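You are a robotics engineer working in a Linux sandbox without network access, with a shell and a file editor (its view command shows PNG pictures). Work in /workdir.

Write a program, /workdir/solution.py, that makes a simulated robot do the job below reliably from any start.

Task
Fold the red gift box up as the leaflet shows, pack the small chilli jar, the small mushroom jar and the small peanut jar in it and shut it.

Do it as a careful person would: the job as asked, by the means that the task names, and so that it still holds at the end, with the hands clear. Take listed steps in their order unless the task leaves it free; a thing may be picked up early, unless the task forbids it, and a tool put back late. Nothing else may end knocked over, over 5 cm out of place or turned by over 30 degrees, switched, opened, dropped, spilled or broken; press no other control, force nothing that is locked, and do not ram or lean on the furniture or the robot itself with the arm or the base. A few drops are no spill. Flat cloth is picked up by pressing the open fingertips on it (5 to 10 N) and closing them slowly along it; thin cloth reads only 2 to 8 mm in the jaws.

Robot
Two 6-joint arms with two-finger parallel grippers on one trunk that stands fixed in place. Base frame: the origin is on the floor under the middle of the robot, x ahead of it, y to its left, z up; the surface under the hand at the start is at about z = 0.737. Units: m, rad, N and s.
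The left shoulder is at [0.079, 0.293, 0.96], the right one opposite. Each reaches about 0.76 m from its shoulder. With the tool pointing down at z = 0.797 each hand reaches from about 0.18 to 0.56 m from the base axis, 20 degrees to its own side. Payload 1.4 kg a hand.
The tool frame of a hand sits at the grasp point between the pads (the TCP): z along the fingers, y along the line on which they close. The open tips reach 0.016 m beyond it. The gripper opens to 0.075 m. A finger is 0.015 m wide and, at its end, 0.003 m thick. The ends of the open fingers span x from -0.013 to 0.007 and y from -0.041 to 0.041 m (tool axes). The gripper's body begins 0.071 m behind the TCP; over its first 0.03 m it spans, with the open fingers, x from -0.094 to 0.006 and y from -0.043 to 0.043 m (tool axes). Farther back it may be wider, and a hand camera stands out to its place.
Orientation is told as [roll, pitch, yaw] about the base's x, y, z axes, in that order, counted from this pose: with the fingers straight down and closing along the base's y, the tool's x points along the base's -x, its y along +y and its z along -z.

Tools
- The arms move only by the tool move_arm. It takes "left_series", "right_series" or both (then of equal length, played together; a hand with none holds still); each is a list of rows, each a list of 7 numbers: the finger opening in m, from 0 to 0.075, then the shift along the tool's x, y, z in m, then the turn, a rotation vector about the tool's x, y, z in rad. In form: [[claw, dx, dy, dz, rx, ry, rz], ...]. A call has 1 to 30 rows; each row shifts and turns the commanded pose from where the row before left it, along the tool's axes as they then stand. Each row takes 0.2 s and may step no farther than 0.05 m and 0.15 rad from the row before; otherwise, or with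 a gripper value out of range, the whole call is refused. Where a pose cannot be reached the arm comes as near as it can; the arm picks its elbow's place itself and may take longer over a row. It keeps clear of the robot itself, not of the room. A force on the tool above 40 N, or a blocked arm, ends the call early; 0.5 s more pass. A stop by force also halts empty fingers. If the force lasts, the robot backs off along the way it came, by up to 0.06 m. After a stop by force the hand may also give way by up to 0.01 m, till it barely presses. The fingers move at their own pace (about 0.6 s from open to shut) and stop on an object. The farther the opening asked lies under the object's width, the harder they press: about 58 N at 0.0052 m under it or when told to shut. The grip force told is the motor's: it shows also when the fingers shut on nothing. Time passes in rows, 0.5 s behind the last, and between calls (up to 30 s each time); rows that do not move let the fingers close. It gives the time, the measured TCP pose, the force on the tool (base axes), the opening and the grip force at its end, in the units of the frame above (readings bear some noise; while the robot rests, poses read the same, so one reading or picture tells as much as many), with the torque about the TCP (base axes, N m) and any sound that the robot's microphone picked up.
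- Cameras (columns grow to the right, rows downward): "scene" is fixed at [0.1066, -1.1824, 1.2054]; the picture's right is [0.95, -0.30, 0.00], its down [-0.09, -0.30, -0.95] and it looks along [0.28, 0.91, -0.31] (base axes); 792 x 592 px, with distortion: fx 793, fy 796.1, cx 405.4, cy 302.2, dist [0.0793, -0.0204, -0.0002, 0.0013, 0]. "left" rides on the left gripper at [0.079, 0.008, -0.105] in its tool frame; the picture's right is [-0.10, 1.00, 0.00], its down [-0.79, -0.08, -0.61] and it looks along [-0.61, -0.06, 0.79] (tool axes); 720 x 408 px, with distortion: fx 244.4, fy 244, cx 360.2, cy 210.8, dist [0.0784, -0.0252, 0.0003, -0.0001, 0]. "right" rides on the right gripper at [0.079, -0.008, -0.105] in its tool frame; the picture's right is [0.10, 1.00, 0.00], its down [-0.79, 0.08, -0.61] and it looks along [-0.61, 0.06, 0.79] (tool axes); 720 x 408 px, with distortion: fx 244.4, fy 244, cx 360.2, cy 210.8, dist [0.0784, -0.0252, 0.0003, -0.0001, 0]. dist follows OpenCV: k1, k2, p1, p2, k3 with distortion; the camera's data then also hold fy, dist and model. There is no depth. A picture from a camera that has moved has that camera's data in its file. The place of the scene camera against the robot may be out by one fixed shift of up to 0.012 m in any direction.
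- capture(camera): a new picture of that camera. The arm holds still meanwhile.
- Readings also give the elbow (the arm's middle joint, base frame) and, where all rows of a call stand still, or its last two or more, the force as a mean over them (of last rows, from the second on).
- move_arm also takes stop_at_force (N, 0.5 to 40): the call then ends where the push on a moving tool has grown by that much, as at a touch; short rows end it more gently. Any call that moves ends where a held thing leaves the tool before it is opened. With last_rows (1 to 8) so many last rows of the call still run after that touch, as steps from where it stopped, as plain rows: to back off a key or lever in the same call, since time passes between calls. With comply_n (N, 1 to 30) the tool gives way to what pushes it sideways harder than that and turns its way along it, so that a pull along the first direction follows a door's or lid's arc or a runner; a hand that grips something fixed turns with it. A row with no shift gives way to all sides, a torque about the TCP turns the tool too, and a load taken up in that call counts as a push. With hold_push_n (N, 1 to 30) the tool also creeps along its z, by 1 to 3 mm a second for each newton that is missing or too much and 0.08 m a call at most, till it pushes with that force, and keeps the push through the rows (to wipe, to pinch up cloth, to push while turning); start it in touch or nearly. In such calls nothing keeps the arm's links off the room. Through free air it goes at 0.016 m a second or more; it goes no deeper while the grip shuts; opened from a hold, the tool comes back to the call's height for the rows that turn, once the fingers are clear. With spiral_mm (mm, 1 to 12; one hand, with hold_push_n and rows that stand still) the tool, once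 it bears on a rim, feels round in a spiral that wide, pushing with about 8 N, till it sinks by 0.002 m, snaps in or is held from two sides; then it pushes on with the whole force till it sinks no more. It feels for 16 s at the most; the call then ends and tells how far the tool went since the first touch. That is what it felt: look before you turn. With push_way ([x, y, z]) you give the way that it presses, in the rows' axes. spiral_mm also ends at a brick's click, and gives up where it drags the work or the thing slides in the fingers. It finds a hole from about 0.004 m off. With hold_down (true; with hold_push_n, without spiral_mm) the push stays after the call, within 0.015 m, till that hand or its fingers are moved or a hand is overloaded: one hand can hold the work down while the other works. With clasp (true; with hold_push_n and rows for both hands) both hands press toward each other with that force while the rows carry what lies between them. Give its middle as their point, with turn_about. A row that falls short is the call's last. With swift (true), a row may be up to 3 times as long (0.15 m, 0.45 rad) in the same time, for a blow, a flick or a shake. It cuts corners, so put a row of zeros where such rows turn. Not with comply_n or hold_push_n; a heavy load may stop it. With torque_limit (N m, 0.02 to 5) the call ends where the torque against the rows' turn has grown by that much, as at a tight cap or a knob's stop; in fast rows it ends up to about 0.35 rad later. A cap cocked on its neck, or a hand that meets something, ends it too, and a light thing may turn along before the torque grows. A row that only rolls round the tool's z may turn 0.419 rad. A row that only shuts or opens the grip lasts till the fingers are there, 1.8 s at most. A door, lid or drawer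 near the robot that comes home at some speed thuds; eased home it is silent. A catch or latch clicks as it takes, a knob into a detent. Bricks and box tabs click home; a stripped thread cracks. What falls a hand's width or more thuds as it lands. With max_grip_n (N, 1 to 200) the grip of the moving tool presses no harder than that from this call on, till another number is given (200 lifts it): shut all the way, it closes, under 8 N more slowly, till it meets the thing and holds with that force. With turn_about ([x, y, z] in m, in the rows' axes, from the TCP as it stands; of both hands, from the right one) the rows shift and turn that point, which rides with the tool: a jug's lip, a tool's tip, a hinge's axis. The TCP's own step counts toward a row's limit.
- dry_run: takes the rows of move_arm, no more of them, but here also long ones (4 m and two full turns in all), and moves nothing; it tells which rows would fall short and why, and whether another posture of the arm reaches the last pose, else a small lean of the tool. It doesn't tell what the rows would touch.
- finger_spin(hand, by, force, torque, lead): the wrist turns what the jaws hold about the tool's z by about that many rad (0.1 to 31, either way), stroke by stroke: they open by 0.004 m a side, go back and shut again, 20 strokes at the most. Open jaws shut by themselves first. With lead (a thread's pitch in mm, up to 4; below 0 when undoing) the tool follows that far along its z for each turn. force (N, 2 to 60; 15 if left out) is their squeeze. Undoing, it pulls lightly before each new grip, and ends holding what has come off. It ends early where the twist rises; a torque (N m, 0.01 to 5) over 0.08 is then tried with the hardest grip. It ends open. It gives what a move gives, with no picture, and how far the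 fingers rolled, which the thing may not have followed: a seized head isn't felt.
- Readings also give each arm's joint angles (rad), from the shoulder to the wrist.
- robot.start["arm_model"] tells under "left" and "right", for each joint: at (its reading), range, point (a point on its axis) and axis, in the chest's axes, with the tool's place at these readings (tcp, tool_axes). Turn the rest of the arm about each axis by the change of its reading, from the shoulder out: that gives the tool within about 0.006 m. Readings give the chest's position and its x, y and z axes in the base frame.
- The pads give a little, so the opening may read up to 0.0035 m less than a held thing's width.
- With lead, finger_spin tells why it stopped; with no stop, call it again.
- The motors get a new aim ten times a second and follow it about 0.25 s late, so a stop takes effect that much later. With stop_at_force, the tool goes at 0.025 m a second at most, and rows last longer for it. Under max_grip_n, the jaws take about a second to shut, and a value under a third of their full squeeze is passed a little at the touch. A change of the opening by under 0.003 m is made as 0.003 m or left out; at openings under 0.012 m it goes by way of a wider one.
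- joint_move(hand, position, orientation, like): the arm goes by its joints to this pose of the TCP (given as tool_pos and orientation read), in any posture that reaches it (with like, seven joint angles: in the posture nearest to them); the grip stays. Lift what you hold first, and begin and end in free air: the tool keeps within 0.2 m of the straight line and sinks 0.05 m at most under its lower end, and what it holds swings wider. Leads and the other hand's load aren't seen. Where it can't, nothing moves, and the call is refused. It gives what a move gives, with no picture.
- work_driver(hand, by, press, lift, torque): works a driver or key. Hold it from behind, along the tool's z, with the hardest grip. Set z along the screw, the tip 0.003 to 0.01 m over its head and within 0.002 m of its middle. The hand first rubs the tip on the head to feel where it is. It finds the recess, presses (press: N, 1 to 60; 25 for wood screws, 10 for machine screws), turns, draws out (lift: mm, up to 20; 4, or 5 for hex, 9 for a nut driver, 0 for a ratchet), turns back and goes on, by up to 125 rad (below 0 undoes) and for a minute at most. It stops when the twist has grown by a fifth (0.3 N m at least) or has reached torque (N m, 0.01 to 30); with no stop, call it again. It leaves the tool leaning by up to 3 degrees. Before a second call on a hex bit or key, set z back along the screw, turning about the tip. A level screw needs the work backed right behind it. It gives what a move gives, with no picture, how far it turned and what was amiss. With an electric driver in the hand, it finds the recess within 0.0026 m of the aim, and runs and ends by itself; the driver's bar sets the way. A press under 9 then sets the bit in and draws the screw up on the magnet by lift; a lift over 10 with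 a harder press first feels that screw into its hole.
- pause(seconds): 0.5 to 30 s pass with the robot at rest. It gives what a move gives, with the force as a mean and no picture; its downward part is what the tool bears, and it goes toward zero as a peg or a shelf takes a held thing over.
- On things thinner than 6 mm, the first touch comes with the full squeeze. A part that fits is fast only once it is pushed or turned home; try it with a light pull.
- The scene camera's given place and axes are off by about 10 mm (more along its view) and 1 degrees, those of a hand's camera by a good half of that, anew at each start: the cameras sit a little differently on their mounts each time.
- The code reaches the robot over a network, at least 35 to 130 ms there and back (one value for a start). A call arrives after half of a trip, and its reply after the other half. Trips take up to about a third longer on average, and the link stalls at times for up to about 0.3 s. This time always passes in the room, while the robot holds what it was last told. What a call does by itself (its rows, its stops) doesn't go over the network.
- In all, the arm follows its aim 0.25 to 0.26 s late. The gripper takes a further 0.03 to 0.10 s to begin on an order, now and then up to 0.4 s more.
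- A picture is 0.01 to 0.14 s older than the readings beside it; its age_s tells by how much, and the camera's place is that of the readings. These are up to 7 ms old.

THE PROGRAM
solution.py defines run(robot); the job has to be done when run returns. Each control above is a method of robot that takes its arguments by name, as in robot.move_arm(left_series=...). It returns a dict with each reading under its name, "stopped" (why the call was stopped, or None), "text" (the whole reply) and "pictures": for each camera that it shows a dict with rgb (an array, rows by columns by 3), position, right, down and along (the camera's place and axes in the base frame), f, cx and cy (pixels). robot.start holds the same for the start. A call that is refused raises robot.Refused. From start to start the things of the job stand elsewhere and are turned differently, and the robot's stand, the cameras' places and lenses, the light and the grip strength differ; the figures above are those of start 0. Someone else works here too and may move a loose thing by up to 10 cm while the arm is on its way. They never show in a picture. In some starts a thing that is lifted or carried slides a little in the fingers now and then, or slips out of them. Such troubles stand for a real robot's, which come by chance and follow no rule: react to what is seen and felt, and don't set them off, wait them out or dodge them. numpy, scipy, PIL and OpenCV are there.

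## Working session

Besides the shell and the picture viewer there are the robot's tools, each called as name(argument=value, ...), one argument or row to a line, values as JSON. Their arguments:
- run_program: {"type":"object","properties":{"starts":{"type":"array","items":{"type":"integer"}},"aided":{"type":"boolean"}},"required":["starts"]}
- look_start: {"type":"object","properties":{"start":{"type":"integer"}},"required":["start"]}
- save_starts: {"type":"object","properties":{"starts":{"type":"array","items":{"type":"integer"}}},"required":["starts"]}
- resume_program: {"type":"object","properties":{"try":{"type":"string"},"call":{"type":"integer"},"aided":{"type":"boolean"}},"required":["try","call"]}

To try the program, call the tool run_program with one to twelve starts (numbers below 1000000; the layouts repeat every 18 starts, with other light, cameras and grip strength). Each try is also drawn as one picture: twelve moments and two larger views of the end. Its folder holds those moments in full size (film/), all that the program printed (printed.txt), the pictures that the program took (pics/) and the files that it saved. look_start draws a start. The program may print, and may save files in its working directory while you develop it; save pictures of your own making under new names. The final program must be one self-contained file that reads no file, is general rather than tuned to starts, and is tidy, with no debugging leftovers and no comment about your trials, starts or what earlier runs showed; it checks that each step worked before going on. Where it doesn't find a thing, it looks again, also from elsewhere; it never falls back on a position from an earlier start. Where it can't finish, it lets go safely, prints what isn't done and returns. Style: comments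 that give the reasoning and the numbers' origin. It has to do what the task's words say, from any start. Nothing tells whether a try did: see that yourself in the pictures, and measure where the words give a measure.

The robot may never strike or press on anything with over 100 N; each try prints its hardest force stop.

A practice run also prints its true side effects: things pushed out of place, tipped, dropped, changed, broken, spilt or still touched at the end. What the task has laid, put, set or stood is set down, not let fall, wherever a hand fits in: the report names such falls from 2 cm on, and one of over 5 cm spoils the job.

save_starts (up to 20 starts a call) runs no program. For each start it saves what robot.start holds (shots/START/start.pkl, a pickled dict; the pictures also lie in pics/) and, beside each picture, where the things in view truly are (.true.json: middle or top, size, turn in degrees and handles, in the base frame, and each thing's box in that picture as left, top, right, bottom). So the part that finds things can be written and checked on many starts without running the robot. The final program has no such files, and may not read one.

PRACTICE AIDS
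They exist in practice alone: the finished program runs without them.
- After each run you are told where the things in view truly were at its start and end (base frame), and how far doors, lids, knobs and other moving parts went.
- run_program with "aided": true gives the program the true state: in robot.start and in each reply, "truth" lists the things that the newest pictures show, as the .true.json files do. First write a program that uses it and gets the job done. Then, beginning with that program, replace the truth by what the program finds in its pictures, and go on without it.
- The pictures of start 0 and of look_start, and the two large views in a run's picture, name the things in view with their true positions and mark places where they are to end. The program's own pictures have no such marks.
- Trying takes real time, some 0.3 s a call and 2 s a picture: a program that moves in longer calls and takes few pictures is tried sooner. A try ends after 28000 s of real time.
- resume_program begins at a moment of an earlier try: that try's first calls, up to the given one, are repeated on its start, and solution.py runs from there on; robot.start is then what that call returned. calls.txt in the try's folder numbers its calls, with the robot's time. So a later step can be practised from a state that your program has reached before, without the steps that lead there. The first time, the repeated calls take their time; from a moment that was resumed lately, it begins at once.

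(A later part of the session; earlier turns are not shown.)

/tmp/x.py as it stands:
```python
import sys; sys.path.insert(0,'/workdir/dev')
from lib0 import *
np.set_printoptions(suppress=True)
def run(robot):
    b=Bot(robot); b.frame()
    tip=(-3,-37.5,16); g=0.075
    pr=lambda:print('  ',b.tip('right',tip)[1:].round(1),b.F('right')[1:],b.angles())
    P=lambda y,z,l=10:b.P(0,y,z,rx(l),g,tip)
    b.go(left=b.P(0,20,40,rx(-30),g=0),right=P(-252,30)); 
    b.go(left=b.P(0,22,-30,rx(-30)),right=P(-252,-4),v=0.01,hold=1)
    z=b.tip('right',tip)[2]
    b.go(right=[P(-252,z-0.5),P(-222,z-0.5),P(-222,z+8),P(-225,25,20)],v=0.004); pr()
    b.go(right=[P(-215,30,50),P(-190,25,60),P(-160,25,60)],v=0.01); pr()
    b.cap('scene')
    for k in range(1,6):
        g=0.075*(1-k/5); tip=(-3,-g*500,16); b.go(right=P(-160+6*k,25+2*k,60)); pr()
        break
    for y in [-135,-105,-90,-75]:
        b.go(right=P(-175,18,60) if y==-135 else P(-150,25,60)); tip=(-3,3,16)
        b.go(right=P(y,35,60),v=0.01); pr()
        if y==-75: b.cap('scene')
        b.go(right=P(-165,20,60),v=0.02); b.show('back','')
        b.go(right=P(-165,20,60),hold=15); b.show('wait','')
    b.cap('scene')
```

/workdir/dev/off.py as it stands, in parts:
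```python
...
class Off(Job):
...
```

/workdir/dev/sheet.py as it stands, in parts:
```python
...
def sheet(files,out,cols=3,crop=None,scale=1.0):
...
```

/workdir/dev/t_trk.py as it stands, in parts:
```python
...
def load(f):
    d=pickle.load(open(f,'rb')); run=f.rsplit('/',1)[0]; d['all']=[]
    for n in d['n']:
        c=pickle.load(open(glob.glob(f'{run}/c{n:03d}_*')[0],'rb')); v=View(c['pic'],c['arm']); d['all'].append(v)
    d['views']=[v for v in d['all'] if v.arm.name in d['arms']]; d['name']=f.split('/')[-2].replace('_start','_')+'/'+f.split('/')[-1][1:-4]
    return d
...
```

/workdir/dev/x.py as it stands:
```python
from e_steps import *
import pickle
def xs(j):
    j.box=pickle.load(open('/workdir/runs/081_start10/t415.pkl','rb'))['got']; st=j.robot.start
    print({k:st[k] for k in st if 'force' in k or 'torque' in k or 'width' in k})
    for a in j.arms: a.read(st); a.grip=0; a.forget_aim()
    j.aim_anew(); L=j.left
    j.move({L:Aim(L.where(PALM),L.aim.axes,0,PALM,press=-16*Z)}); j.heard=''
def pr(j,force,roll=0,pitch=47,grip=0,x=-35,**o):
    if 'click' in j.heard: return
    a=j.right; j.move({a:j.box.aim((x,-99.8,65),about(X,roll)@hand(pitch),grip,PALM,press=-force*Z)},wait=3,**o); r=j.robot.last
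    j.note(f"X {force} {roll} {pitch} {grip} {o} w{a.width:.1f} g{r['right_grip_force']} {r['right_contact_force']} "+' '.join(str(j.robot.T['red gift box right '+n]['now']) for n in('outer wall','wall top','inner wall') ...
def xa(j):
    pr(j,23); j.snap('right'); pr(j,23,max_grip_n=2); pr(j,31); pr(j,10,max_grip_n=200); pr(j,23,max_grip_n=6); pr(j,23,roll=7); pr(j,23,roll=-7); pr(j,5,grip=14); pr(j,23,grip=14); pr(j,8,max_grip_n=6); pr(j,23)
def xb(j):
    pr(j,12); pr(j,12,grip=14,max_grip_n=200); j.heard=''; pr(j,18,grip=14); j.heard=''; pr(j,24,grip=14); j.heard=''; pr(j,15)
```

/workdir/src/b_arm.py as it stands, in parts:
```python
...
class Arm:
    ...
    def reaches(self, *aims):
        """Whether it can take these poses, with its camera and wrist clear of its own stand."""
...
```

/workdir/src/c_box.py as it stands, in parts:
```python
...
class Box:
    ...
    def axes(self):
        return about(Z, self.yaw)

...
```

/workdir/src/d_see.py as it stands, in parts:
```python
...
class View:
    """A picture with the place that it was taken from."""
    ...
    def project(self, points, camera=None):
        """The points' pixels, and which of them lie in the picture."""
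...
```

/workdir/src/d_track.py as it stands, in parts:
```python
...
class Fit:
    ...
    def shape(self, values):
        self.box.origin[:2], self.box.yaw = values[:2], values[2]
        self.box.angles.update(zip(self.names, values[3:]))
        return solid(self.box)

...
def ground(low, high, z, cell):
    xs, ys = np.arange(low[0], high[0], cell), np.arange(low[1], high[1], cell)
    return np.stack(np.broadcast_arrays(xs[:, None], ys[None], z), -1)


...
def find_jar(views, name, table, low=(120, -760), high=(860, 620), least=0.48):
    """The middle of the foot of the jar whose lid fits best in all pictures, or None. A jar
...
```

run_program(
  starts=[19,35,28,29,34,27],
  aided=true,
)

```text
start 19: the program ran to its end; ended at 429 s after 315 calls; force stops 0; side effects: none; picture: runs/086_start19/film.png
truly, at the start (base frame, m): red gift box middle [0.379, 0.052, 0.749], turned -111.0 degrees; small chilli jar middle [0.373, 0.349, 0.767], turned 21.0 degrees; red gift box inside top [0.383, 0.051, 0.751], turned -111.0 degrees; small mushroom jar middle [0.726, 0.118, 0.767], turned -60.0 degrees; small peanut jar middle [0.432, -0.334, 0.767], turned 82.0 degrees; red gift box front wall middle [0.292, 0.087, 0.749], turned to 0.0 degrees (shut 90.0, open 0.0); red gift box left front ear middle [0.34, 0.205, 0.749], turned to -0.0 degrees (shut 90.0, open 0.0); red gift box right wall top middle [0.316, -0.108, 0.749], turned to 0.0 degrees (shut 90.0, open 0.0); red gift box right inner wall middle [0.303, -0.14, 0.749], turned to 0.0 degrees (shut 90.0, open 0.0); red gift box right outer wall middle [0.329, -0.074, 0.749], turned to 0.0 degrees (shut 90.0, open 0.0); red gift box left outer wall middle [0.429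, 0.179, 0.749], turned to 0.0 degrees (shut 90.0, open 0.0); red gift box left wall top middle [0.442, 0.212, 0.749], turned to 0.0 degrees (shut 90.0, open 0.0); red gift box right front ear middle [0.246, -0.032, 0.749], turned to -0.0 degrees (shut 90.0, open 0.0); red gift box right back ear middle [0.419, -0.1, 0.749], turned to 0.0 degrees (shut 90.0, open 0.0); red gift box left inner wall middle [0.455, 0.245, 0.749], turned to 0.0 degrees (shut 90.0, open 0.0); red gift box back wall middle [0.467, 0.018, 0.749], turned to -0.0 degrees (shut 90.0, open 0.0)
truly, at the end (base frame, m): red gift box middle [0.382, -0.003, 0.75], turned -90.0 degrees; small chilli jar middle [0.38, 0.398, 0.767], turned 29.0 degrees; red gift box inside top [0.386, -0.003, 0.751], turned -90.0 degrees; small mushroom jar middle [0.606, 0.184, 0.767], turned -57.0 degrees; small peanut jar middle [0.378, -0.408, 0.767], turned 68.0 degrees; red gift box right inner wall middle [0.38, -0.21, 0.751], turned to 1.1 degrees (shut 90.0, open 0.0); red gift box left front ear middle [0.33, 0.099, 0.79], turned to 88.3 degrees (shut 90.0, open 0.0); red gift box left inner wall middle [0.384, 0.205, 0.75], turned to 0.3 degrees (shut 90.0, open 0.0); red gift box right front ear middle [0.328, -0.103, 0.79], turned to 87.4 degrees (shut 90.0, open 0.0); red gift box left wall top middle [0.383, 0.169, 0.75], turned to -0.0 degrees (shut 90.0, open 0.0); red gift box right wall top middle [0.38, -0.174, 0.75], turned to 0.6 degrees (shut 90.0, open 0.0); red gift box left outer wall middle [0.383, 0.133, 0.75], turned to 0.1 degrees (shut 90.0, open 0.0); red gift box right outer wall middle [0.381, -0.139, 0.75], turned to -0.0 degrees (shut 90.0, open 0.0); red gift box left back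 ear middle [0.454, 0.097, 0.79], turned to 88.4 degrees (shut 90.0, open 0.0); red gift box right back ear middle [0.453, -0.104, 0.79], turned to 88.4 degrees (shut 90.0, open 0.0); red gift box left lid wing middle [0.545, 0.112, 0.825], turned to 0.0 degrees (shut 90.0, open 0.0)
truly, parts that move: red gift box front wall turns from 90 (shut) to 0 (open) degrees: 0 at the start, 0 to 137.3 on the way, 60.7 at the end; red gift box left front ear turns from 90 (shut) to 0 (open) degrees: -0 at the start, -3.8 to 171.9 on the way, 88.3 at the end; red gift box right wall top turns from 90 (shut) to 0 (open) degrees: 0 at the start, -0.2 to 3.9 on the way, 0.6 at the end; red gift box right inner wall turns from 90 (shut) to 0 (open) degrees: 0 at the start, 0 to 2.4 on the way, 1.1 at the end; red gift box right outer wall turns from 90 (shut) to 0 (open) degrees: 0 at the start, -5.1 to 3.4 on the way, -0 at the end; red gift box left outer wall turns from 90 (shut) to 0 (open) degrees: 0 at the start, -2.2 to 1.4 on the way, 0.1 at the end; red gift box left wall top turns from 90 (shut) to 0 (open) degrees: 0 at the start, -0.3 to 1.1 on the way, -0 at the end; red gift box right front ear turns from 90 (shut) to 0 (open) degrees: -0 at the start, -2.4 to 172 on the way, 87.4 at the end
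Could not fold the right wall: the right hand does not reach [463. -99. 857.]. Trying again.
298 fail the right hand does not reach [463. -99. 857.] right_side:376 draw_back:227 hop:79 fly:304 Le(-2,-1,-1)F(0,0,0) Re(-1,1,-1)F(0,-1,1)
Could not fold the right wall: the right hand does not reach [462. -99. 857.]. Trying again.
306 fail the right hand does not reach [462. -99. 857.] right_side:376 draw_back:227 hop:79 fly:304 Le(-1,-1,-1)F(0,1,1) Re(-1,1,-0)F(0,-1,1)
Could not fold the right wall: the right hand does not reach [462. -99. 857.]. Trying again.
314 fail the right hand does not reach [462. -99. 857.] right_side:376 draw_back:227 hop:79 fly:304 Le(-1,-1,-1)F(0,0,0) Re(-0,1,-0)F(0,-1,1)
stopped before fails 315 687

start 35: the program ran to its end; ended at 100 s after 63 calls; force stops 0; side effects: none; picture: runs/086_start35/film.png
truly, at the start (base frame, m): red gift box middle [0.252, -0.152, 0.746], turned -94.0 degrees; small chilli jar middle [0.243, 0.198, 0.764], turned 48.0 degrees; red gift box inside top [0.256, -0.153, 0.748], turned -94.0 degrees; small mushroom jar middle [0.437, 0.044, 0.764], turned 142.0 degrees; small peanut jar middle [0.316, -0.466, 0.764], turned -3.0 degrees; red gift box left wall top middle [0.264, 0.019, 0.746], turned to 0.0 degrees (shut 90.0, open 0.0); red gift box left inner wall middle [0.267, 0.054, 0.746], turned to 0.0 degrees (shut 90.0, open 0.0); red gift box right back ear middle [0.335, -0.286, 0.746], turned to 0.0 degrees (shut 90.0, open 0.0); red gift box left outer wall middle [0.262, -0.017, 0.746], turned to 0.0 degrees (shut 90.0, open 0.0); red gift box right outer wall middle [0.242, -0.288, 0.746], turned to 0.0 degrees (shut 90.0, open 0.0); red gift box right wall top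 middle [0.239, -0.324, 0.746], turned to 0.0 degrees (shut 90.0, open 0.0); red gift box left back ear middle [0.354, -0.032, 0.746], turned to 0.0 degrees (shut 90.0, open 0.0); red gift box right inner wall middle [0.237, -0.359, 0.746], turned to 0.0 degrees (shut 90.0, open 0.0); red gift box right lid wing middle [0.43, -0.282, 0.746], turned to 0.0 degrees (shut 90.0, open 0.0); red gift box left front ear middle [0.169, -0.018, 0.746], turned to -0.0 degrees (shut 90.0, open 0.0); red gift box back wall middle [0.346, -0.159, 0.746], turned to -0.0 degrees (shut 90.0, open 0.0)
truly, at the end (base frame, m): red gift box middle [0.252, -0.152, 0.746], turned -94.0 degrees; small chilli jar middle [0.264, 0.28, 0.764], turned 48.0 degrees; red gift box inside top [0.256, -0.153, 0.748], turned -94.0 degrees; small mushroom jar middle [0.437, 0.044, 0.764], turned 142.0 degrees; small peanut jar middle [0.316, -0.466, 0.764], turned -3.0 degrees; red gift box right lid wing middle [0.43, -0.282, 0.746], turned to 0.0 degrees (shut 90.0, open 0.0); red gift box right back ear middle [0.335, -0.286, 0.746], turned to 0.0 degrees (shut 90.0, open 0.0); red gift box lid middle [0.438, -0.166, 0.746], turned to -0.0 degrees (shut 90.0, open 0.0); red gift box back wall middle [0.346, -0.159, 0.746], turned to -0.0 degrees (shut 90.0, open 0.0); red gift box right outer wall middle [0.242, -0.288, 0.746], turned to 0.0 degrees (shut 90.0, open 0.0); red gift box tuck flap middle [0.526, -0.173, 0.746], turned to -0.0 degrees (shut 90.0, open 0.0); red gift box right wall top middle [0.239, -0.324, 0.746], turned to 0.0 degrees (shut 90.0, open 0.0); red gift box right inner wall middle [0.237, -0.359, 0.746], turned to 0.0 degrees (shut 90.0, open 0.0); red gift box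 left lid wing middle [0.447, -0.05, 0.746], turned to 0.0 degrees (shut 90.0, open 0.0); leaflet middle [0.696, -0.258, 0.877], turned -99.0 degrees; red gift box left back ear middle [0.354, -0.032, 0.746], turned to 0.0 degrees (shut 90.0, open 0.0)
truly, parts that move: red gift box left wall top turns from 90 (shut) to 0 (open) degrees: 0 at the start, 0 to 0 on the way, 0 at the end; red gift box left inner wall turns from 90 (shut) to 0 (open) degrees: 0 at the start, 0 to 0 on the way, 0 at the end; red gift box right back ear turns from 90 (shut) to 0 (open) degrees: 0 at the start, 0 to 0 on the way, 0 at the end; red gift box left outer wall turns from 90 (shut) to 0 (open) degrees: 0 at the start, 0 to 0 on the way, 0 at the end; red gift box right outer wall turns from 90 (shut) to 0 (open) degrees: 0 at the start, 0 to 0 on the way, 0 at the end; red gift box right wall top turns from 90 (shut) to 0 (open) degrees: 0 at the start, 0 to 0 on the way, 0 at the end; red gift box left back ear turns from 90 (shut) to 0 (open) degrees: 0 at the start, 0 to 0 on the way, 0 at the end; red gift box right inner wall turns from 90 (shut) to 0 (open) degrees: 0 at the start, 0 to 0 on the way, 0 at the end
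Could not move the jars aside: the chilli jar is no longer where it was. Trying again.
21 fail the chilli jar is no longer where it was clear_table:127 park:118 pick:66 Le(-0,1,1)F(-0,-0,-0) Re(-1,-0,-2)F(0,0,2)
42 fail the chilli jar is no longer where it was clear_table:127 park:118 pick:66 Le(-1,1,-1)F(0,-0,-0) Re(-1,-1,-0)F(0,0,0) box(2,1,0,-0,0)
62 fail the chilli jar is no longer where it was clear_table:127 park:118 pick:66 Le(0,2,-1)F(1,-1,-1) Re(0,-1,-1)F(0,0,-0)
stopped before fails 63 172

start 28: the program ran to its end; ended at 417 s after 290 calls; force stops 0; side effects: none; picture: runs/086_start28/film.png
truly, at the start (base frame, m): red gift box middle [0.465, 0.117, 0.746], turned -120.0 degrees; small chilli jar middle [0.67, 0.375, 0.764], turned -90.0 degrees; red gift box inside top [0.469, 0.115, 0.747], turned -120.0 degrees; small mushroom jar middle [0.54, 0.442, 0.764], turned -132.0 degrees; small peanut jar middle [0.468, -0.259, 0.764], turned -10.0 degrees; red gift box right inner wall middle [0.36, -0.061, 0.746], turned to 0.0 degrees (shut 90.0, open 0.0); red gift box right wall top middle [0.378, -0.031, 0.746], turned to 0.0 degrees (shut 90.0, open 0.0); red gift box right front ear middle [0.321, 0.055, 0.746], turned to -0.0 degrees (shut 90.0, open 0.0); red gift box right outer wall middle [0.397, 0.0, 0.746], turned to 0.0 degrees (shut 90.0, open 0.0); red gift box right back ear middle [0.481, -0.039, 0.746], turned to 0.0 degrees (shut 90.0, open 0.0); red gift box front wall middle [0.385, 0.165, 0.746], turned to 0.0 degrees (shut 90.0, open 0.0); red gift box right lid wing middle [0.568, -0.078, 0.746], turned to 0.0 degrees (shut 90.0, open 0.0); red gift box back wall middle [0.547, 0.07, 0.746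], turned to -0.0 degrees (shut 90.0, open 0.0); red gift box left front ear middle [0.45, 0.274, 0.746], turned to -0.0 degrees (shut 90.0, open 0.0); red gift box lid middle [0.626, 0.023, 0.746], turned to -0.0 degrees (shut 90.0, open 0.0)
truly, at the end (base frame, m): red gift box middle [0.402, -0.008, 0.746], turned -90.0 degrees; small chilli jar middle [0.67, 0.375, 0.764], turned -90.0 degrees; red gift box inside top [0.406, -0.008, 0.748], turned -90.0 degrees; small mushroom jar middle [0.54, 0.442, 0.764], turned -132.0 degrees; small peanut jar middle [0.551, -0.343, 0.764], turned -21.0 degrees; red gift box left inner wall middle [0.402, 0.199, 0.746], turned to 0.2 degrees (shut 90.0, open 0.0); red gift box right front ear middle [0.35, -0.109, 0.786], turned to 87.4 degrees (shut 90.0, open 0.0); red gift box right inner wall middle [0.402, -0.215, 0.747], turned to 1.2 degrees (shut 90.0, open 0.0); red gift box left front ear middle [0.35, 0.093, 0.786], turned to 88.2 degrees (shut 90.0, open 0.0); red gift box left wall top middle [0.402, 0.164, 0.746], turned to 0.1 degrees (shut 90.0, open 0.0); red gift box right wall top middle [0.402, -0.18, 0.746], turned to 0.2 degrees (shut 90.0, open 0.0); red gift box left outer wall middle [0.402, 0.128, 0.746], turned to 0.1 degrees (shut 90.0, open 0.0); red gift box right outer wall middle [0.402, -0.144, 0.746], turned to -0.0 degrees (shut 90.0, open 0.0); red gift box left back ear middle [0.474, 0.093, 0.786], turned to 88.7 degrees (shut 90.0, open 0.0); red gift box right back ear middle [0.473, -0.108, 0.786], turned to 88.5 degrees (shut 90.0, open 0.0); red gift box left lid wing middle [0.564, 0.108, 0.822], turned to 0.0 degrees (shut 90.0, open 0.0)
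truly, parts that move: red gift box right inner wall turns from 90 (shut) to 0 (open) degrees: 0 at the start, 0 to 2.1 on the way, 1.2 at the end; red gift box right wall top turns from 90 (shut) to 0 (open) degrees: 0 at the start, -0.1 to 3.7 on the way, 0.2 at the end; red gift box right front ear turns from 90 (shut) to 0 (open) degrees: -0 at the start, -2.3 to 171.8 on the way, 87.4 at the end; red gift box right outer wall turns from 90 (shut) to 0 (open) degrees: 0 at the start, -4.4 to 3.2 on the way, -0 at the end; red gift box right back ear turns from 90 (shut) to 0 (open) degrees: 0 at the start, 0 to 172 on the way, 88.5 at the end; red gift box front wall turns from 90 (shut) to 0 (open) degrees: 0 at the start, 0 to 136.8 on the way, 62 at the end; red gift box right lid wing turns from 90 (shut) to 0 (open) degrees: 0 at the start, -2.7 to 14.8 on the way, 1.2 at the end; red gift box back wall turns from 90 (shut) to 0 (open) degrees: -0 at the start, -0.3 to 75.5 on the way, 29.2 at the end
Could not fold the right wall: the right hand does not reach [ 464. -101.  857.]. Trying again.
273 fail the right hand does not reach [ 464. -101.  857.] right_side:376 draw_back:227 hop:79 fly:304 Le(1,-2,-2)F(-0,1,1) Re(-2,0,-3)F(0,-1,1)
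Could not fold the right wall: the right hand does not reach [ 464. -101.  857.]. Trying again.
281 fail the right hand does not reach [ 464. -101.  857.] right_side:376 draw_back:227 hop:79 fly:304 Le(1,-1,-1)F(-0,1,0) Re(-1,0,-1)F(0,-0,1)
Could not fold the right wall: the right hand does not reach [ 463. -101.  857.]. Trying again.
289 fail the right hand does not reach [ 463. -101.  857.] right_side:376 draw_back:227 hop:79 fly:304 Le(0,-1,-1)F(-0,0,0) Re(-0,0,0)F(0,0,-0)
stopped before fails 290 676

start 29: the program ran to its end; ended at 425 s after 305 calls; force stops 0; side effects: none; picture: runs/086_start29/film.png
truly, at the start (base frame, m): red gift box middle [0.441, -0.157, 0.735], turned -113.0 degrees; small chilli jar middle [0.446, 0.192, 0.753], turned 92.0 degrees; red gift box inside top [0.444, -0.159, 0.736], turned -113.0 degrees; small mushroom jar middle [0.659, 0.085, 0.753], turned 166.0 degrees; small peanut jar middle [0.325, -0.524, 0.753], turned -92.0 degrees; red gift box right front ear middle [0.306, -0.239, 0.735], turned to -0.0 degrees (shut 90.0, open 0.0); red gift box right outer wall middle [0.388, -0.283, 0.735], turned to 0.0 degrees (shut 90.0, open 0.0); red gift box right wall top middle [0.374, -0.316, 0.735], turned to 0.0 degrees (shut 90.0, open 0.0); red gift box front wall middle [0.354, -0.121, 0.735], turned to 0.0 degrees (shut 90.0, open 0.0); red gift box right inner wall middle [0.361, -0.348, 0.735], turned to 0.0 degrees (shut 90.0, open 0.0); red gift box left front ear middle [0.404, -0.004, 0.735], turned to -0.0 degrees (shut 90.0, open 0.0); red gift box right back ear middle [0.477, -0.311, 0.735], turned to 0.0 degrees (shut 90.0, open 0.0); red gift box back wall middle [0.528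, -0.194, 0.735], turned to -0.0 degrees (shut 90.0, open 0.0); red gift box left outer wall middle [0.493, -0.032, 0.735], turned to 0.0 degrees (shut 90.0, open 0.0); red gift box left wall top middle [0.507, 0.001, 0.735], turned to 0.0 degrees (shut 90.0, open 0.0); red gift box left inner wall middle [0.521, 0.034, 0.735], turned to 0.0 degrees (shut 90.0, open 0.0)
truly, at the end (base frame, m): red gift box middle [0.398, 0.0, 0.735], turned -91.0 degrees; small chilli jar middle [0.548, 0.334, 0.753], turned 111.0 degrees; red gift box inside top [0.402, 0.0, 0.736], turned -91.0 degrees; small mushroom jar middle [0.619, 0.189, 0.753], turned 176.0 degrees; small peanut jar middle [0.325, -0.524, 0.753], turned -92.0 degrees; red gift box left front ear middle [0.346, 0.101, 0.776], turned to 88.8 degrees (shut 90.0, open 0.0); red gift box right front ear middle [0.344, -0.1, 0.776], turned to 88.2 degrees (shut 90.0, open 0.0); red gift box right inner wall middle [0.396, -0.207, 0.736], turned to 1.2 degrees (shut 90.0, open 0.0); red gift box left inner wall middle [0.399, 0.207, 0.735], turned to 0.2 degrees (shut 90.0, open 0.0); red gift box left wall top middle [0.399, 0.172, 0.735], turned to 0.1 degrees (shut 90.0, open 0.0); red gift box right wall top middle [0.396, -0.172, 0.735], turned to 0.0 degrees (shut 90.0, open 0.0); red gift box left outer wall middle [0.399, 0.136, 0.735], turned to 0.1 degrees (shut 90.0, open 0.0); red gift box right outer wall middle [0.396, -0.136, 0.735], turned to -0.0 degrees (shut 90.0, open 0.0); red gift box left back ear middle [0.47, 0.1, 0.775], turned to 88.6 degrees (shut 90.0, open 0.0); red gift box right back ear middle [0.468, -0.101, 0.775], turned to 88.9 degrees (shut 90.0, open 0.0); red gift box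 right lid wing middle [0.56, -0.118, 0.808], turned to 1.3 degrees (shut 90.0, open 0.0)
truly, parts that move: red gift box right front ear turns from 90 (shut) to 0 (open) degrees: -0 at the start, -2.7 to 172 on the way, 88.2 at the end; red gift box right outer wall turns from 90 (shut) to 0 (open) degrees: 0 at the start, -5.7 to 2.7 on the way, -0 at the end; red gift box right wall top turns from 90 (shut) to 0 (open) degrees: 0 at the start, -0.2 to 4.6 on the way, 0 at the end; red gift box front wall turns from 90 (shut) to 0 (open) degrees: 0 at the start, 0 to 136.9 on the way, 60.9 at the end; red gift box right inner wall turns from 90 (shut) to 0 (open) degrees: 0 at the start, 0 to 2.1 on the way, 1.2 at the end; red gift box left front ear turns from 90 (shut) to 0 (open) degrees: -0 at the start, -3.8 to 172 on the way, 88.8 at the end; red gift box right back ear turns from 90 (shut) to 0 (open) degrees: 0 at the start, 0 to 172 on the way, 88.9 at the end; red gift box back wall turns from 90 (shut) to 0 (open) degrees: -0 at the start, -0.2 to 75.7 on the way, 26.8 at the end
Could not fold the right wall: the right hand does not reach [464. -99. 844.]. Trying again.
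288 fail the right hand does not reach [464. -99. 844.] right_side:376 draw_back:227 hop:79 fly:304 Le(-0,1,-2)F(-0,-1,-1) Re(-2,0,-4)F(0,-1,1)
Could not fold the right wall: the right hand does not reach [461. -99. 844.]. Trying again.
296 fail the right hand does not reach [461. -99. 844.] right_side:376 draw_back:227 hop:79 fly:304 Le(-0,1,-1)F(-0,-0,-0) Re(-2,1,-2)F(0,-0,1)
Could not fold the right wall: the right hand does not reach [ 464. -100.  844.]. Trying again.
304 fail the right hand does not reach [ 464. -100.  844.] right_side:376 draw_back:227 hop:79 fly:304 Le(-0,1,-1)F(-0,-0,-0) Re(0,-0,-1)F(-0,0,-0)
stopped before fails 305 697

start 34: the program ran to its end; ended at 418 s after 316 calls; force stops 0; side effects: none; picture: runs/086_start34/film.png
truly, at the start (base frame, m): red gift box middle [0.346, -0.148, 0.75], turned -106.0 degrees; small chilli jar middle [0.412, 0.138, 0.768], turned 13.0 degrees; red gift box inside top [0.349, -0.15, 0.751], turned -106.0 degrees; small mushroom jar middle [0.499, 0.147, 0.768], turned 128.0 degrees; small peanut jar middle [0.488, -0.423, 0.768], turned 46.0 degrees; red gift box right outer wall middle [0.308, -0.279, 0.75], turned to 0.0 degrees (shut 90.0, open 0.0); red gift box right wall top middle [0.298, -0.314, 0.75], turned to 0.0 degrees (shut 90.0, open 0.0); red gift box right back ear middle [0.399, -0.297, 0.75], turned to 0.0 degrees (shut 90.0, open 0.0); red gift box right front ear middle [0.221, -0.245, 0.75], turned to -0.0 degrees (shut 90.0, open 0.0); red gift box back wall middle [0.436, -0.175, 0.75], turned to -0.0 degrees (shut 90.0, open 0.0); red gift box front wall middle [0.255, -0.122, 0.75], turned to 0.0 degrees (shut 90.0, open 0.0); red gift box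 right inner wall middle [0.288, -0.348, 0.75], turned to 0.0 degrees (shut 90.0, open 0.0); red gift box right lid wing middle [0.493, -0.312, 0.75], turned to 0.0 degrees (shut 90.0, open 0.0); red gift box lid middle [0.525, -0.2, 0.75], turned to -0.0 degrees (shut 90.0, open 0.0); red gift box left outer wall middle [0.383, -0.018, 0.75], turned to 0.0 degrees (shut 90.0, open 0.0); red gift box left back ear middle [0.47, -0.052, 0.75], turned to 0.0 degrees (shut 90.0, open 0.0)
truly, at the end (base frame, m): red gift box middle [0.395, 0.0, 0.75], turned -90.0 degrees; small chilli jar middle [0.621, 0.187, 0.768], turned 26.0 degrees; red gift box inside top [0.399, 0.0, 0.751], turned -90.0 degrees; small mushroom jar middle [0.618, 0.274, 0.768], turned 144.0 degrees; small peanut jar middle [0.488, -0.423, 0.768], turned 46.0 degrees; red gift box left inner wall middle [0.395, 0.208, 0.75], turned to 0.2 degrees (shut 90.0, open 0.0); red gift box left front ear middle [0.342, 0.101, 0.791], turned to 88.1 degrees (shut 90.0, open 0.0); red gift box right inner wall middle [0.395, -0.207, 0.75], turned to 1.2 degrees (shut 90.0, open 0.0); red gift box right front ear middle [0.342, -0.1, 0.791], turned to 88.0 degrees (shut 90.0, open 0.0); red gift box left wall top middle [0.395, 0.172, 0.75], turned to 0.0 degrees (shut 90.0, open 0.0); red gift box right wall top middle [0.395, -0.171, 0.75], turned to -0.1 degrees (shut 90.0, open 0.0); red gift box left outer wall middle [0.395, 0.136, 0.75], turned to 0.2 degrees (shut 90.0, open 0.0); red gift box right outer wall middle [0.395, -0.136, 0.75], turned to 0.0 degrees (shut 90.0, open 0.0); red gift box left back ear middle [0.466, 0.101, 0.79], turned to 88.2 degrees (shut 90.0, open 0.0); red gift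 box right back ear middle [0.466, -0.101, 0.79], turned to 88.0 degrees (shut 90.0, open 0.0); red gift box left lid wing middle [0.558, 0.116, 0.824], turned to 0.0 degrees (shut 90.0, open 0.0)
truly, parts that move: red gift box right outer wall turns from 90 (shut) to 0 (open) degrees: 0 at the start, -5.6 to 2.6 on the way, 0 at the end; red gift box right wall top turns from 90 (shut) to 0 (open) degrees: 0 at the start, -0.2 to 4.9 on the way, -0.1 at the end; red gift box right back ear turns from 90 (shut) to 0 (open) degrees: 0 at the start, 0 to 172 on the way, 88 at the end; red gift box right front ear turns from 90 (shut) to 0 (open) degrees: -0 at the start, -3 to 171.9 on the way, 88 at the end; red gift box back wall turns from 90 (shut) to 0 (open) degrees: -0 at the start, -0.2 to 75.4 on the way, 33 at the end; red gift box front wall turns from 90 (shut) to 0 (open) degrees: 0 at the start, 0 to 137.3 on the way, 60.7 at the end; red gift box right inner wall turns from 90 (shut) to 0 (open) degrees: 0 at the start, 0 to 2 on the way, 1.2 at the end; red gift box right lid wing turns from 90 (shut) to 0 (open) degrees: 0 at the start, -2.6 to 15.1 on the way, 2.6 at the end
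Could not fold the right wall: the right hand does not reach [462. -99. 859.]. Trying again.
299 fail the right hand does not reach [462. -99. 859.] right_side:376 draw_back:227 hop:79 fly:304 Le(-0,-1,-3)F(-0,1,1) Re(-0,1,-4)F(0,-1,2)
Could not fold the right wall: the right hand does not reach [ 460. -100.  859.]. Trying again.
307 fail the right hand does not reach [ 460. -100.  859.] right_side:376 draw_back:227 hop:79 fly:304 Le(-0,-1,-1)F(0,0,0) Re(-1,0,-2)F(0,-0,1)
Could not fold the right wall: the right hand does not reach [463. -99. 859.]. Trying again.
315 fail the right hand does not reach [463. -99. 859.] right_side:376 draw_back:227 hop:79 fly:304 Le(0,-0,-0)F(-0,0,0) Re(-1,0,-0)F(0,-0,0)
stopped before fails 316 695

start 27: the program ran to its end; ended at 414 s after 306 calls; force stops 0; side effects: none; picture: runs/086_start27/film.png
truly, at the start (base frame, m): red gift box middle [0.366, -0.178, 0.741], turned -110.0 degrees; small chilli jar middle [0.498, 0.197, 0.759], turned -8.0 degrees; red gift box inside top [0.37, -0.179, 0.743], turned -110.0 degrees; small mushroom jar middle [0.588, 0.056, 0.759], turned 87.0 degrees; small peanut jar middle [0.452, -0.625, 0.759], turned -142.0 degrees; red gift box right outer wall middle [0.321, -0.306, 0.741], turned to 0.0 degrees (shut 90.0, open 0.0); red gift box right front ear middle [0.236, -0.267, 0.741], turned to -0.0 degrees (shut 90.0, open 0.0); red gift box right wall top middle [0.309, -0.34, 0.741], turned to 0.0 degrees (shut 90.0, open 0.0); red gift box front wall middle [0.278, -0.146, 0.741], turned to 0.0 degrees (shut 90.0, open 0.0); red gift box right inner wall middle [0.297, -0.373, 0.741], turned to 0.0 degrees (shut 90.0, open 0.0); red gift box right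 back ear middle [0.411, -0.329, 0.741], turned to 0.0 degrees (shut 90.0, open 0.0); red gift box back wall middle [0.455, -0.209, 0.741], turned to -0.0 degrees (shut 90.0, open 0.0); red gift box right lid wing middle [0.504, -0.35, 0.741], turned to 0.0 degrees (shut 90.0, open 0.0); red gift box left front ear middle [0.322, -0.027, 0.741], turned to -0.0 degrees (shut 90.0, open 0.0); red gift box left outer wall middle [0.412, -0.049, 0.741], turned to 0.0 degrees (shut 90.0, open 0.0); red gift box lid middle [0.542, -0.24, 0.741], turned to -0.0 degrees (shut 90.0, open 0.0)
truly, at the end (base frame, m): red gift box middle [0.391, -0.001, 0.741], turned -90.0 degrees; small chilli jar middle [0.612, 0.189, 0.759], turned -5.0 degrees; red gift box inside top [0.395, -0.001, 0.743], turned -90.0 degrees; small mushroom jar middle [0.61, 0.276, 0.759], turned 109.0 degrees; small peanut jar middle [0.452, -0.625, 0.759], turned -142.0 degrees; red gift box right front ear middle [0.339, -0.102, 0.782], turned to 87.9 degrees (shut 90.0, open 0.0); red gift box right inner wall middle [0.392, -0.208, 0.742], turned to 1.1 degrees (shut 90.0, open 0.0); red gift box left inner wall middle [0.39, 0.206, 0.741], turned to 0.2 degrees (shut 90.0, open 0.0); red gift box left front ear middle [0.338, 0.099, 0.782], turned to 88.5 degrees (shut 90.0, open 0.0); red gift box right wall top middle [0.392, -0.173, 0.741], turned to 0.2 degrees (shut 90.0, open 0.0); red gift box left wall top middle [0.39, 0.171, 0.741], turned to -0.1 degrees (shut 90.0, open 0.0); red gift box right outer wall middle [0.392, -0.137, 0.741], turned to -0.0 degrees (shut 90.0, open 0.0); red gift box left outer wall middle [0.391, 0.135, 0.741], turned to 0.1 degrees (shut 90.0, open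 0.0); red gift box right back ear middle [0.463, -0.101, 0.781], turned to 89.9 degrees (shut 90.0, open 0.0); red gift box left back ear middle [0.462, 0.1, 0.781], turned to 88.2 degrees (shut 90.0, open 0.0); red gift box right lid wing middle [0.554, -0.117, 0.816], turned to 1.2 degrees (shut 90.0, open 0.0)
truly, parts that move: red gift box right outer wall turns from 90 (shut) to 0 (open) degrees: 0 at the start, -4.8 to 2.9 on the way, -0 at the end; red gift box right front ear turns from 90 (shut) to 0 (open) degrees: -0 at the start, -3 to 171.9 on the way, 87.9 at the end; red gift box right wall top turns from 90 (shut) to 0 (open) degrees: 0 at the start, -0.2 to 4 on the way, 0.2 at the end; red gift box front wall turns from 90 (shut) to 0 (open) degrees: 0 at the start, 0 to 137.2 on the way, 60.8 at the end; red gift box right inner wall turns from 90 (shut) to 0 (open) degrees: 0 at the start, 0 to 2.5 on the way, 1.1 at the end; red gift box right back ear turns from 90 (shut) to 0 (open) degrees: 0 at the start, 0 to 172 on the way, 89.9 at the end; red gift box back wall turns from 90 (shut) to 0 (open) degrees: -0 at the start, -0.2 to 75.8 on the way, 27.9 at the end; red gift box right lid wing turns from 90 (shut) to 0 (open) degrees: 0 at the start, -2.7 to 14.6 on the way, 1.2 at the end
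Could not fold the right wall: the right hand does not reach [ 467. -101.  850.]. Trying again.
289 fail the right hand does not reach [ 467. -101.  850.] right_side:376 draw_back:227 hop:79 fly:304 Le(0,1,-1)F(-0,-1,-1) Re(0,1,-3)F(-0,-1,1)
Could not fold the right wall: the right hand does not reach [ 466. -101.  850.]. Trying again.
297 fail the right hand does not reach [ 466. -101.  850.] right_side:376 draw_back:227 hop:79 fly:304 Le(0,0,-1)F(-0,-0,-0) Re(-1,1,-2)F(0,-0,1)
Could not fold the right wall: the right hand does not reach [ 463. -101.  850.]. Trying again.
305 fail the right hand does not reach [ 463. -101.  850.] right_side:376 draw_back:227 hop:79 fly:304 Le(0,0,-1)F(-0,-0,-0) Re(-0,1,-1)F(0,-0,1)
stopped before fails 306 685
```

```bash
cd /workdir; grep -A9 "== crease the back" runs/086_start29/log.txt | cut -c1-150; grep "track\|==" runs/086_start29/log.txt | cut -c1-130 | sed -n 9,32p; cat runs/086_start35/log.txt | cut -c1-150 | head -12
```

```text
136 == crease the back wall t=290/175 bw=34 rbe=26 box(1,-0,0,-0,0)
143 pinch 2.3 Le(1,-0,2)F(-0,-0,-25) Re(-1,0,-2)F(-0,1,-0) bw=31 rlw=14
144 back 65 Re(-1,-0,-1)F(-1,2,-0) bw=67 l=4 rlw=7
145 back 90 Re(-0,1,-1)F(-1,1,-1) rlw=0
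146 back 110 Re(6,1,5)F(-2,0,-2) l=14 low=-2 liw=2 row=-6 rwt=4 rlw=-3 box(1,-0,4,-0,1)
148 set
155 track (313,2,0) e(-1.8,0.6,0.1) bw=47 l=2 rbe=24/25 1.2s
155 == fold the front wall t=338/204 bw=51 l=1 low=0 liw=0 row=0 rwt=1 rlw=1 box(2,-1,0,-0,0)
164 slid Le(-1,1,-1)F(3,-0,-8) Re(1,-3,0)F(4,0,-8) box(-7,-1,0,1,0)
168 track (412,-1,1) e(-0.4,-0.2,0.0) bw=44 l=1 rbe=24/25 0.8s
136 == crease the back wall t=290/175 bw=34 rbe=26 box(1,-0,0,-0,0)
155 track (313,2,0) e(-1.8,0.6,0.1) bw=47 l=2 rbe=24/25 1.2s
155 == fold the front wall t=338/204 bw=51 l=1 low=0 liw=0 row=0 rwt=1 rlw=1 box(2,-1,0,-0,0)
168 track (412,-1,1) e(-0.4,-0.2,0.0) bw=44 l=1 rbe=24/25 0.8s
183 track (413,-3,1) e(-0.3,-1.2,-0.1) bw=42/44 l=2/-0 rfe=24/27 rbe=24 0.7s
199 track (407,1,2) e(-1.3,0.6,-0.2) fw=58/58 bw=44/45 l=1 rfe=49/46 rbe=23/25 0.8s
226 track (387,-0,-0) e(-0.7,0.3,-0.1) fw=68 bw=42 l=4 rfe=9/9 rbe=24/25 1.3s
226 == fold the right ears in t=549/310 fw=69 bw=45 lfe=-1 rfe=9 box(1,-0,0,0,0)
257 track (386,0,-0) e(-1.3,0.5,-0.1) fw=62 bw=34 l=2 rfe=91/88 rbe=87/89 1.5s
257 == fold the left ears in t=613/359 fw=62 bw=32 rfe=88 rbe=89
288 track (387,2,-0) e(-1.0,1.0,-0.3) fw=60 bw=34 l=1 lfe=86/89 lbe=91/89 1.2s
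288 == fold the right wall t=677/409 bw=27 lfe=89 lbe=89
296 track (387,2,-0) e(-1.2,1.0,-0.1) fw=59 bw=37 l=-3 rlw=-0/1 1.5s
296 == fold the right wall t=686/416
304 track (388,0,-0) e(-0.7,-0.3,-0.0) fw=60 bw=35 l=-0 rlw=0/1 1.2s
304 == fold the right wall t=695/423
15 survey 8 1.7 Le(11,4,3)F(1,0,-1) Re(11,25,5)F(0,-0,0)
gauge [13.2  3.7 -2.4] 1.0
jars c(248,203)e(-2,1) m(448,52)e(1,1) p(335,-465)e(-0,-3)
18 == move the jars aside t=62/24
21 jar seen None Le(-0,1,1)F(-0,-0,-0)
21 fail the chilli jar is no longer where it was clear_table:127 park:118 pick:66 Le(-0,1,1)F(-0,-0,-0) Re(-1,-0,-2)F(0,0,2)
30 track (263,-149,-3) e(-2.6,-0.4,0.2) 0.4s
42 fail the chilli jar is no longer where it was clear_table:127 park:118 pick:66 Le(-1,1,-1)F(0,-0,-0) Re(-1,-1,-0)F(0,0,0) box(2,1,0,-0,0)
50 track (262,-148,-3) e(-3.4,0.6,0.2) 0.4s
62 fail the chilli jar is no longer where it was clear_table:127 park:118 pick:66 Le(0,2,-1)F(1,-1,-1) Re(0,-1,-1)F(0,0,-0)
stopped before fails 63 172
```

```bash
cd /workdir; ls runs/086_start35/*.pkl | xargs -n1 basename | tr '\n' ' '; cat runs/086_start35/log.txt | wc -l; grep -c . runs/086_start35/printed.txt; cat runs/086_start35/printed.txt | cut -c1-200; sed -n 18,45p runs/086_start35/calls.txt | cut -c1-100
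```

```text
c002_left_find-box-and-jars.pkl c003_right_find-box-and-jars.pkl c005_left_find-box-and-jars.pkl c006_right_find-box-and-jars.pkl c008_left_find-box-and-jars.pkl c009_right_find-box-and-jars.pkl c011_left_find-box-and-jars.pkl c012_right_find-box-and-jars.pkl c014_left_find-box-and-jars.pkl c015_right_find-box-and-jars.pkl c017_left_find-box-and-jars.pkl c018_right_find-box-and-jars.pkl c021_left_move-jars-aside.pkl c022_scene_move-jars-aside.pkl c029_left_move-jars-aside.pkl c030_right_move-jars-aside.pkl c032_left_move-jars-aside.pkl c033_right_move-jars-aside.pkl c035_left_move-jars-aside.pkl c036_right_move-jars-aside.pkl c038_left_move-jars-aside.pkl c039_right_move-jars-aside.pkl c041_left_move-jars-aside.pkl c042_right_move-jars-aside.pkl c043_scene_move-jars-aside.pkl c049_left_move-jars-aside.pkl c050_right_move-jars-aside.pkl c052_left_move-jars-aside.pkl c053_right_move-jars-aside.pkl c055_left_move-jars-aside.pkl c056_right_move-jars-aside.pkl c058_left_move-jars-aside.pkl c059_right_move-jars-aside.pkl c061_left_move-jars-aside.pkl c062_right_move-jars-aside.pkl c063_scene_move-jars-aside.pkl s0.pkl s18.pkl t030.pkl t050.pkl 11
5
Could not move the jars aside: the chilli jar is no longer where it was. Trying again.
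21 fail the chilli jar is no longer where it was clear_table:127 park:118 pick:66 Le(-0,1,1)F(-0,-0,-0) Re(-1,-0,-2)F(0,0,2)
42 fail the chilli jar is no longer where it was clear_table:127 park:118 pick:66 Le(-1,1,-1)F(0,-0,-0) Re(-1,-1,-0)F(0,0,0) box(2,1,0,-0,0)
62 fail the chilli jar is no longer where it was clear_table:127 park:118 pick:66 Le(0,2,-1)F(1,-1,-1) Re(0,-1,-1)F(0,0,-0)
stopped before fails 63 172
18 24.3 s capture
19 37.1 s move_arm
20 37.9 s move_arm
21 38.0 s capture
22 38.1 s capture
23 38.9 s joint_move
24 39.6 s joint_move
25 41.0 s move_arm
26 42.8 s move_arm
27 44.1 s move_arm
28 47.3 s move_arm
29 47.4 s capture
30 47.4 s capture
31 49.6 s move_arm
32 49.7 s capture
33 49.7 s capture
34 51.3 s move_arm
35 51.4 s capture
36 51.5 s capture
37 56.8 s move_arm
38 56.9 s capture
39 56.9 s capture
40 64.1 s move_arm
41 64.2 s capture
42 64.3 s capture
43 70.5 s capture
44 71.3 s joint_move
45 72.0 s joint_move
```

```bash
cd /workdir; cat > dev/t_j.py <<'E'
import sys; sys.path.insert(0,'/workdir/dev')
from t_trk import *
run=sys.argv[1]; name=sys.argv[2]; V=[]
for n in sys.argv[3:]:
    c=pickle.load(open(glob.glob(f'runs/{run}*/c{int(n):03d}_*')[0],'rb')); V.append(View(c['pic'],c['arm']))
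z=c['box'].origin[2]; print('true',np.array(c['T'][f'small {name} jar']['centre'])*1e3)
for vs in [V]+[[v] for v in V]:
    p=find_jar(vs,name,z,least=0); print(p,round(float(find_jar.score.max()),2))
common.sheet([v.rgb[...,::-1] for v in V if v.arm.name=='left'],'/workdir/out/a.png',cols=2)
E
python3 dev/t_j.py 086_start35 chilli 32 33 35 36 38 39 41 42
```

```text
true [264. 280. 764.]
[ 279.3 -360.   742.6] 0.38
[276.2 283.8 742.6] 0.35
[ 279.3 -360.   742.6] 0.38
[433.9  -0.7 742.6] 0.39
[ 613.5 -304.5  742.6] 0.35
[ 127.8 -752.2  742.6] 0.0
[ 341.4 -296.5  742.6] 0.46
[ 644.4 -142.9  742.6] 0.31
[ 603.2 -364.8  742.6] 0.37
```

View /workdir/out/a.png

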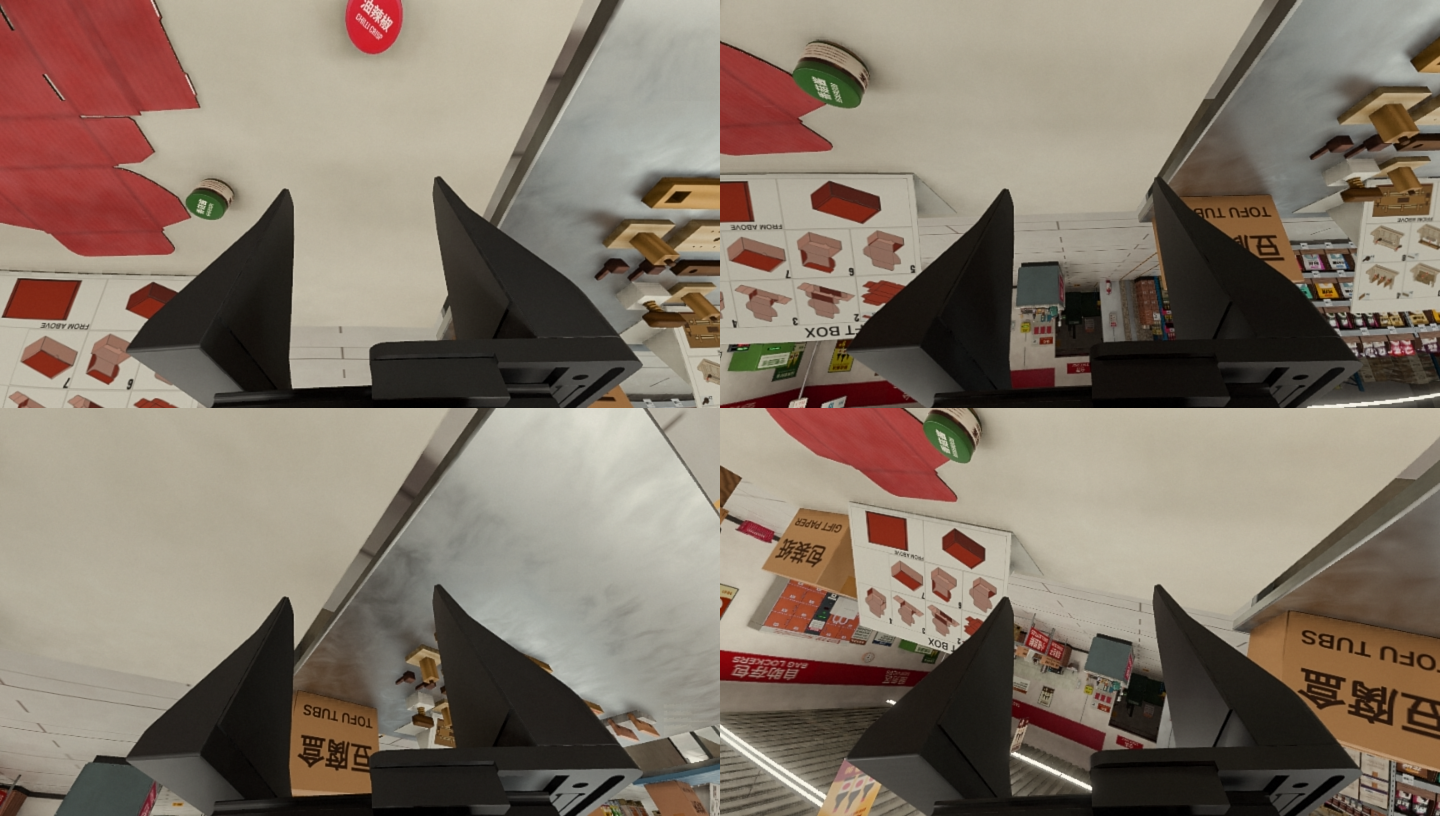

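```bash
cd /workdir; cat > dev/t_cov.py <<'E'
import sys; sys.path[:0]=['/workdir/dev','/workdir/src']
from off import *
import pickle,glob
c=pickle.load(open(glob.glob('/workdir/runs/086_start35/c038_*')[0],'rb')); v=View(c['pic'],c['arm'])
mask=np.zeros((408,720),np.uint8)
for p in ([(288,188),(126,352),(160,408),(292,408)],[(436,177),(642,360),(600,408),(370,408),(370,342),(450,340)]): cv2.fillPoly(mask,[np.array(p)],1)
j=Off(385,{}); arm=j.right
G=ground((120,-760),(841,101),740,40.)
def cover(pose,box=None):
    aim=ROOM.aim(*pose,OPEN); ok=arm.reaches(aim)
    p=aim.at-aim.axes@aim.point; v.camera=(p+aim.axes@arm.mount[0],aim.axes@arm.mount[1]); s=np.ones(G.shape[:2],bool)
    for a in range(0,360,45):
        for h in (18,39):
            px,w=v.project(G+(28*cos(a),28*sin(a),h)); q=np.clip(np.nan_to_num(px).astype(int),0,(719,407)); s&=w&(mask[q[...,1],q[...,0]]==0)
    d=G-v.camera[0]; s&=np.linalg.norm(d[...,:2],axis=-1)<2.3*-d[...,2]
    return s,ok
def show(poses):
    R=[cover(p) for p in poses]; print([r[1] for r in R]); S=sum(r[0].astype(int) for r in R)
    for i in range(len(G))[::-1]: print('%4d'%G[i,0,0],''.join('.123456789'[min(k,9)] for k in S[i,::-1]))
if __name__=='__main__':
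    for a in sys.argv[1:]: show(eval(a))
E
python3 dev/t_cov.py "OVERVIEWS+[REST]" > /tmp/a; python3 dev/t_cov.py "OVERVIEWS+[REST,((300,-330,150),hand(-22))]" > /tmp/b;  python3 dev/t_cov.py "OVERVIEWS+[REST,((300,-330,150),hand(-22)),((330, -420, 190), hand(10, yaw=-30)), ((420, -260, 190), hand(35, 25))]" > /tmp/c; python3 dev/t_cov.py "OVERVIEWS+HIGH_VIEWS" > /tmp/d; paste /tmp/a /tmp/b /tmp/c /tmp/d
```

```text
[True, True, True]	[True, True, True, True]	[True, True, True, True, True, True]	[True, True, True, True, True]
 840 ...2222222211.........	 840 ...2222222211.........	 840 ...2333222211.111111..	 840 1112233322211.........
 800 .11123322221...11..1..	 800 .11123322221...11..1..	 800 .112345422321122211211	 800 112234332221...11..1..
 760 111122322221..1111.111	 760 111122322221..1111.111	 760 1112445433321133321222	 760 .22233432221..1211.111
 720 222122322221..11112211	 720 222122322221..11112211	 720 2232445443321133223321	 720 233234442221..22212211
 680 2222123222211111122221	 680 2222123222211111122221	 680 2333345443322333233331	 680 1344344332211222232221
 640 2222222222211211222221	 640 2222222222211211222221	 640 3333344443322432333321	 640 1344433332212222332221
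 600 2222223222211212222221	 600 2222223222211212222221	 600 3333345444322423333221	 600 2244434322212223332221
 560 222222322221221222221.	 560 222222322231221222331.	 560 333334544442342333431.	 560 222443432222222332221.
 520 33222232222221222221..	 520 33222232222321222231..	 520 44333354444432333331..	 520 33234343223222332221..
 480 2332222222322222221...	 480 3332222223432222232...	 480 4443334445532333332...	 480 2333333323322332221...
 440 2233222223321111111...	 440 3333222234431111222...	 440 4433223345542222222.11	 440 4343333434322211111...
 400 222222222222111111....	 400 2333222223331112221...	 400 2333222334442223222111	 400 444443333222221111....
 360 22222222222211111.....	 360 233332222333112221....	 360 2333322223442233321111	 360 44444444322221111.....
 320 12222222222111111.....	 320 123333322332122221....	 320 1233333223322333321111	 320 34444444322111111.....
 280 112222211.............	 280 113333321111111111....	 280 1133333211111122221111	 280 311111221.............
 240 ......................	 240 ...111111111111111....	 240 ...1111111111111221111	 240 ......11..............
 200 ......................	 200 ...1111111111.........	 200 ...1111111111......1..	 200 .....111..............
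 160 ......................	 160 ......................	 160 ......................	 160 ....111...............
 120 ......................	 120 ......................	 120 ......................	 120 ...11.................
```

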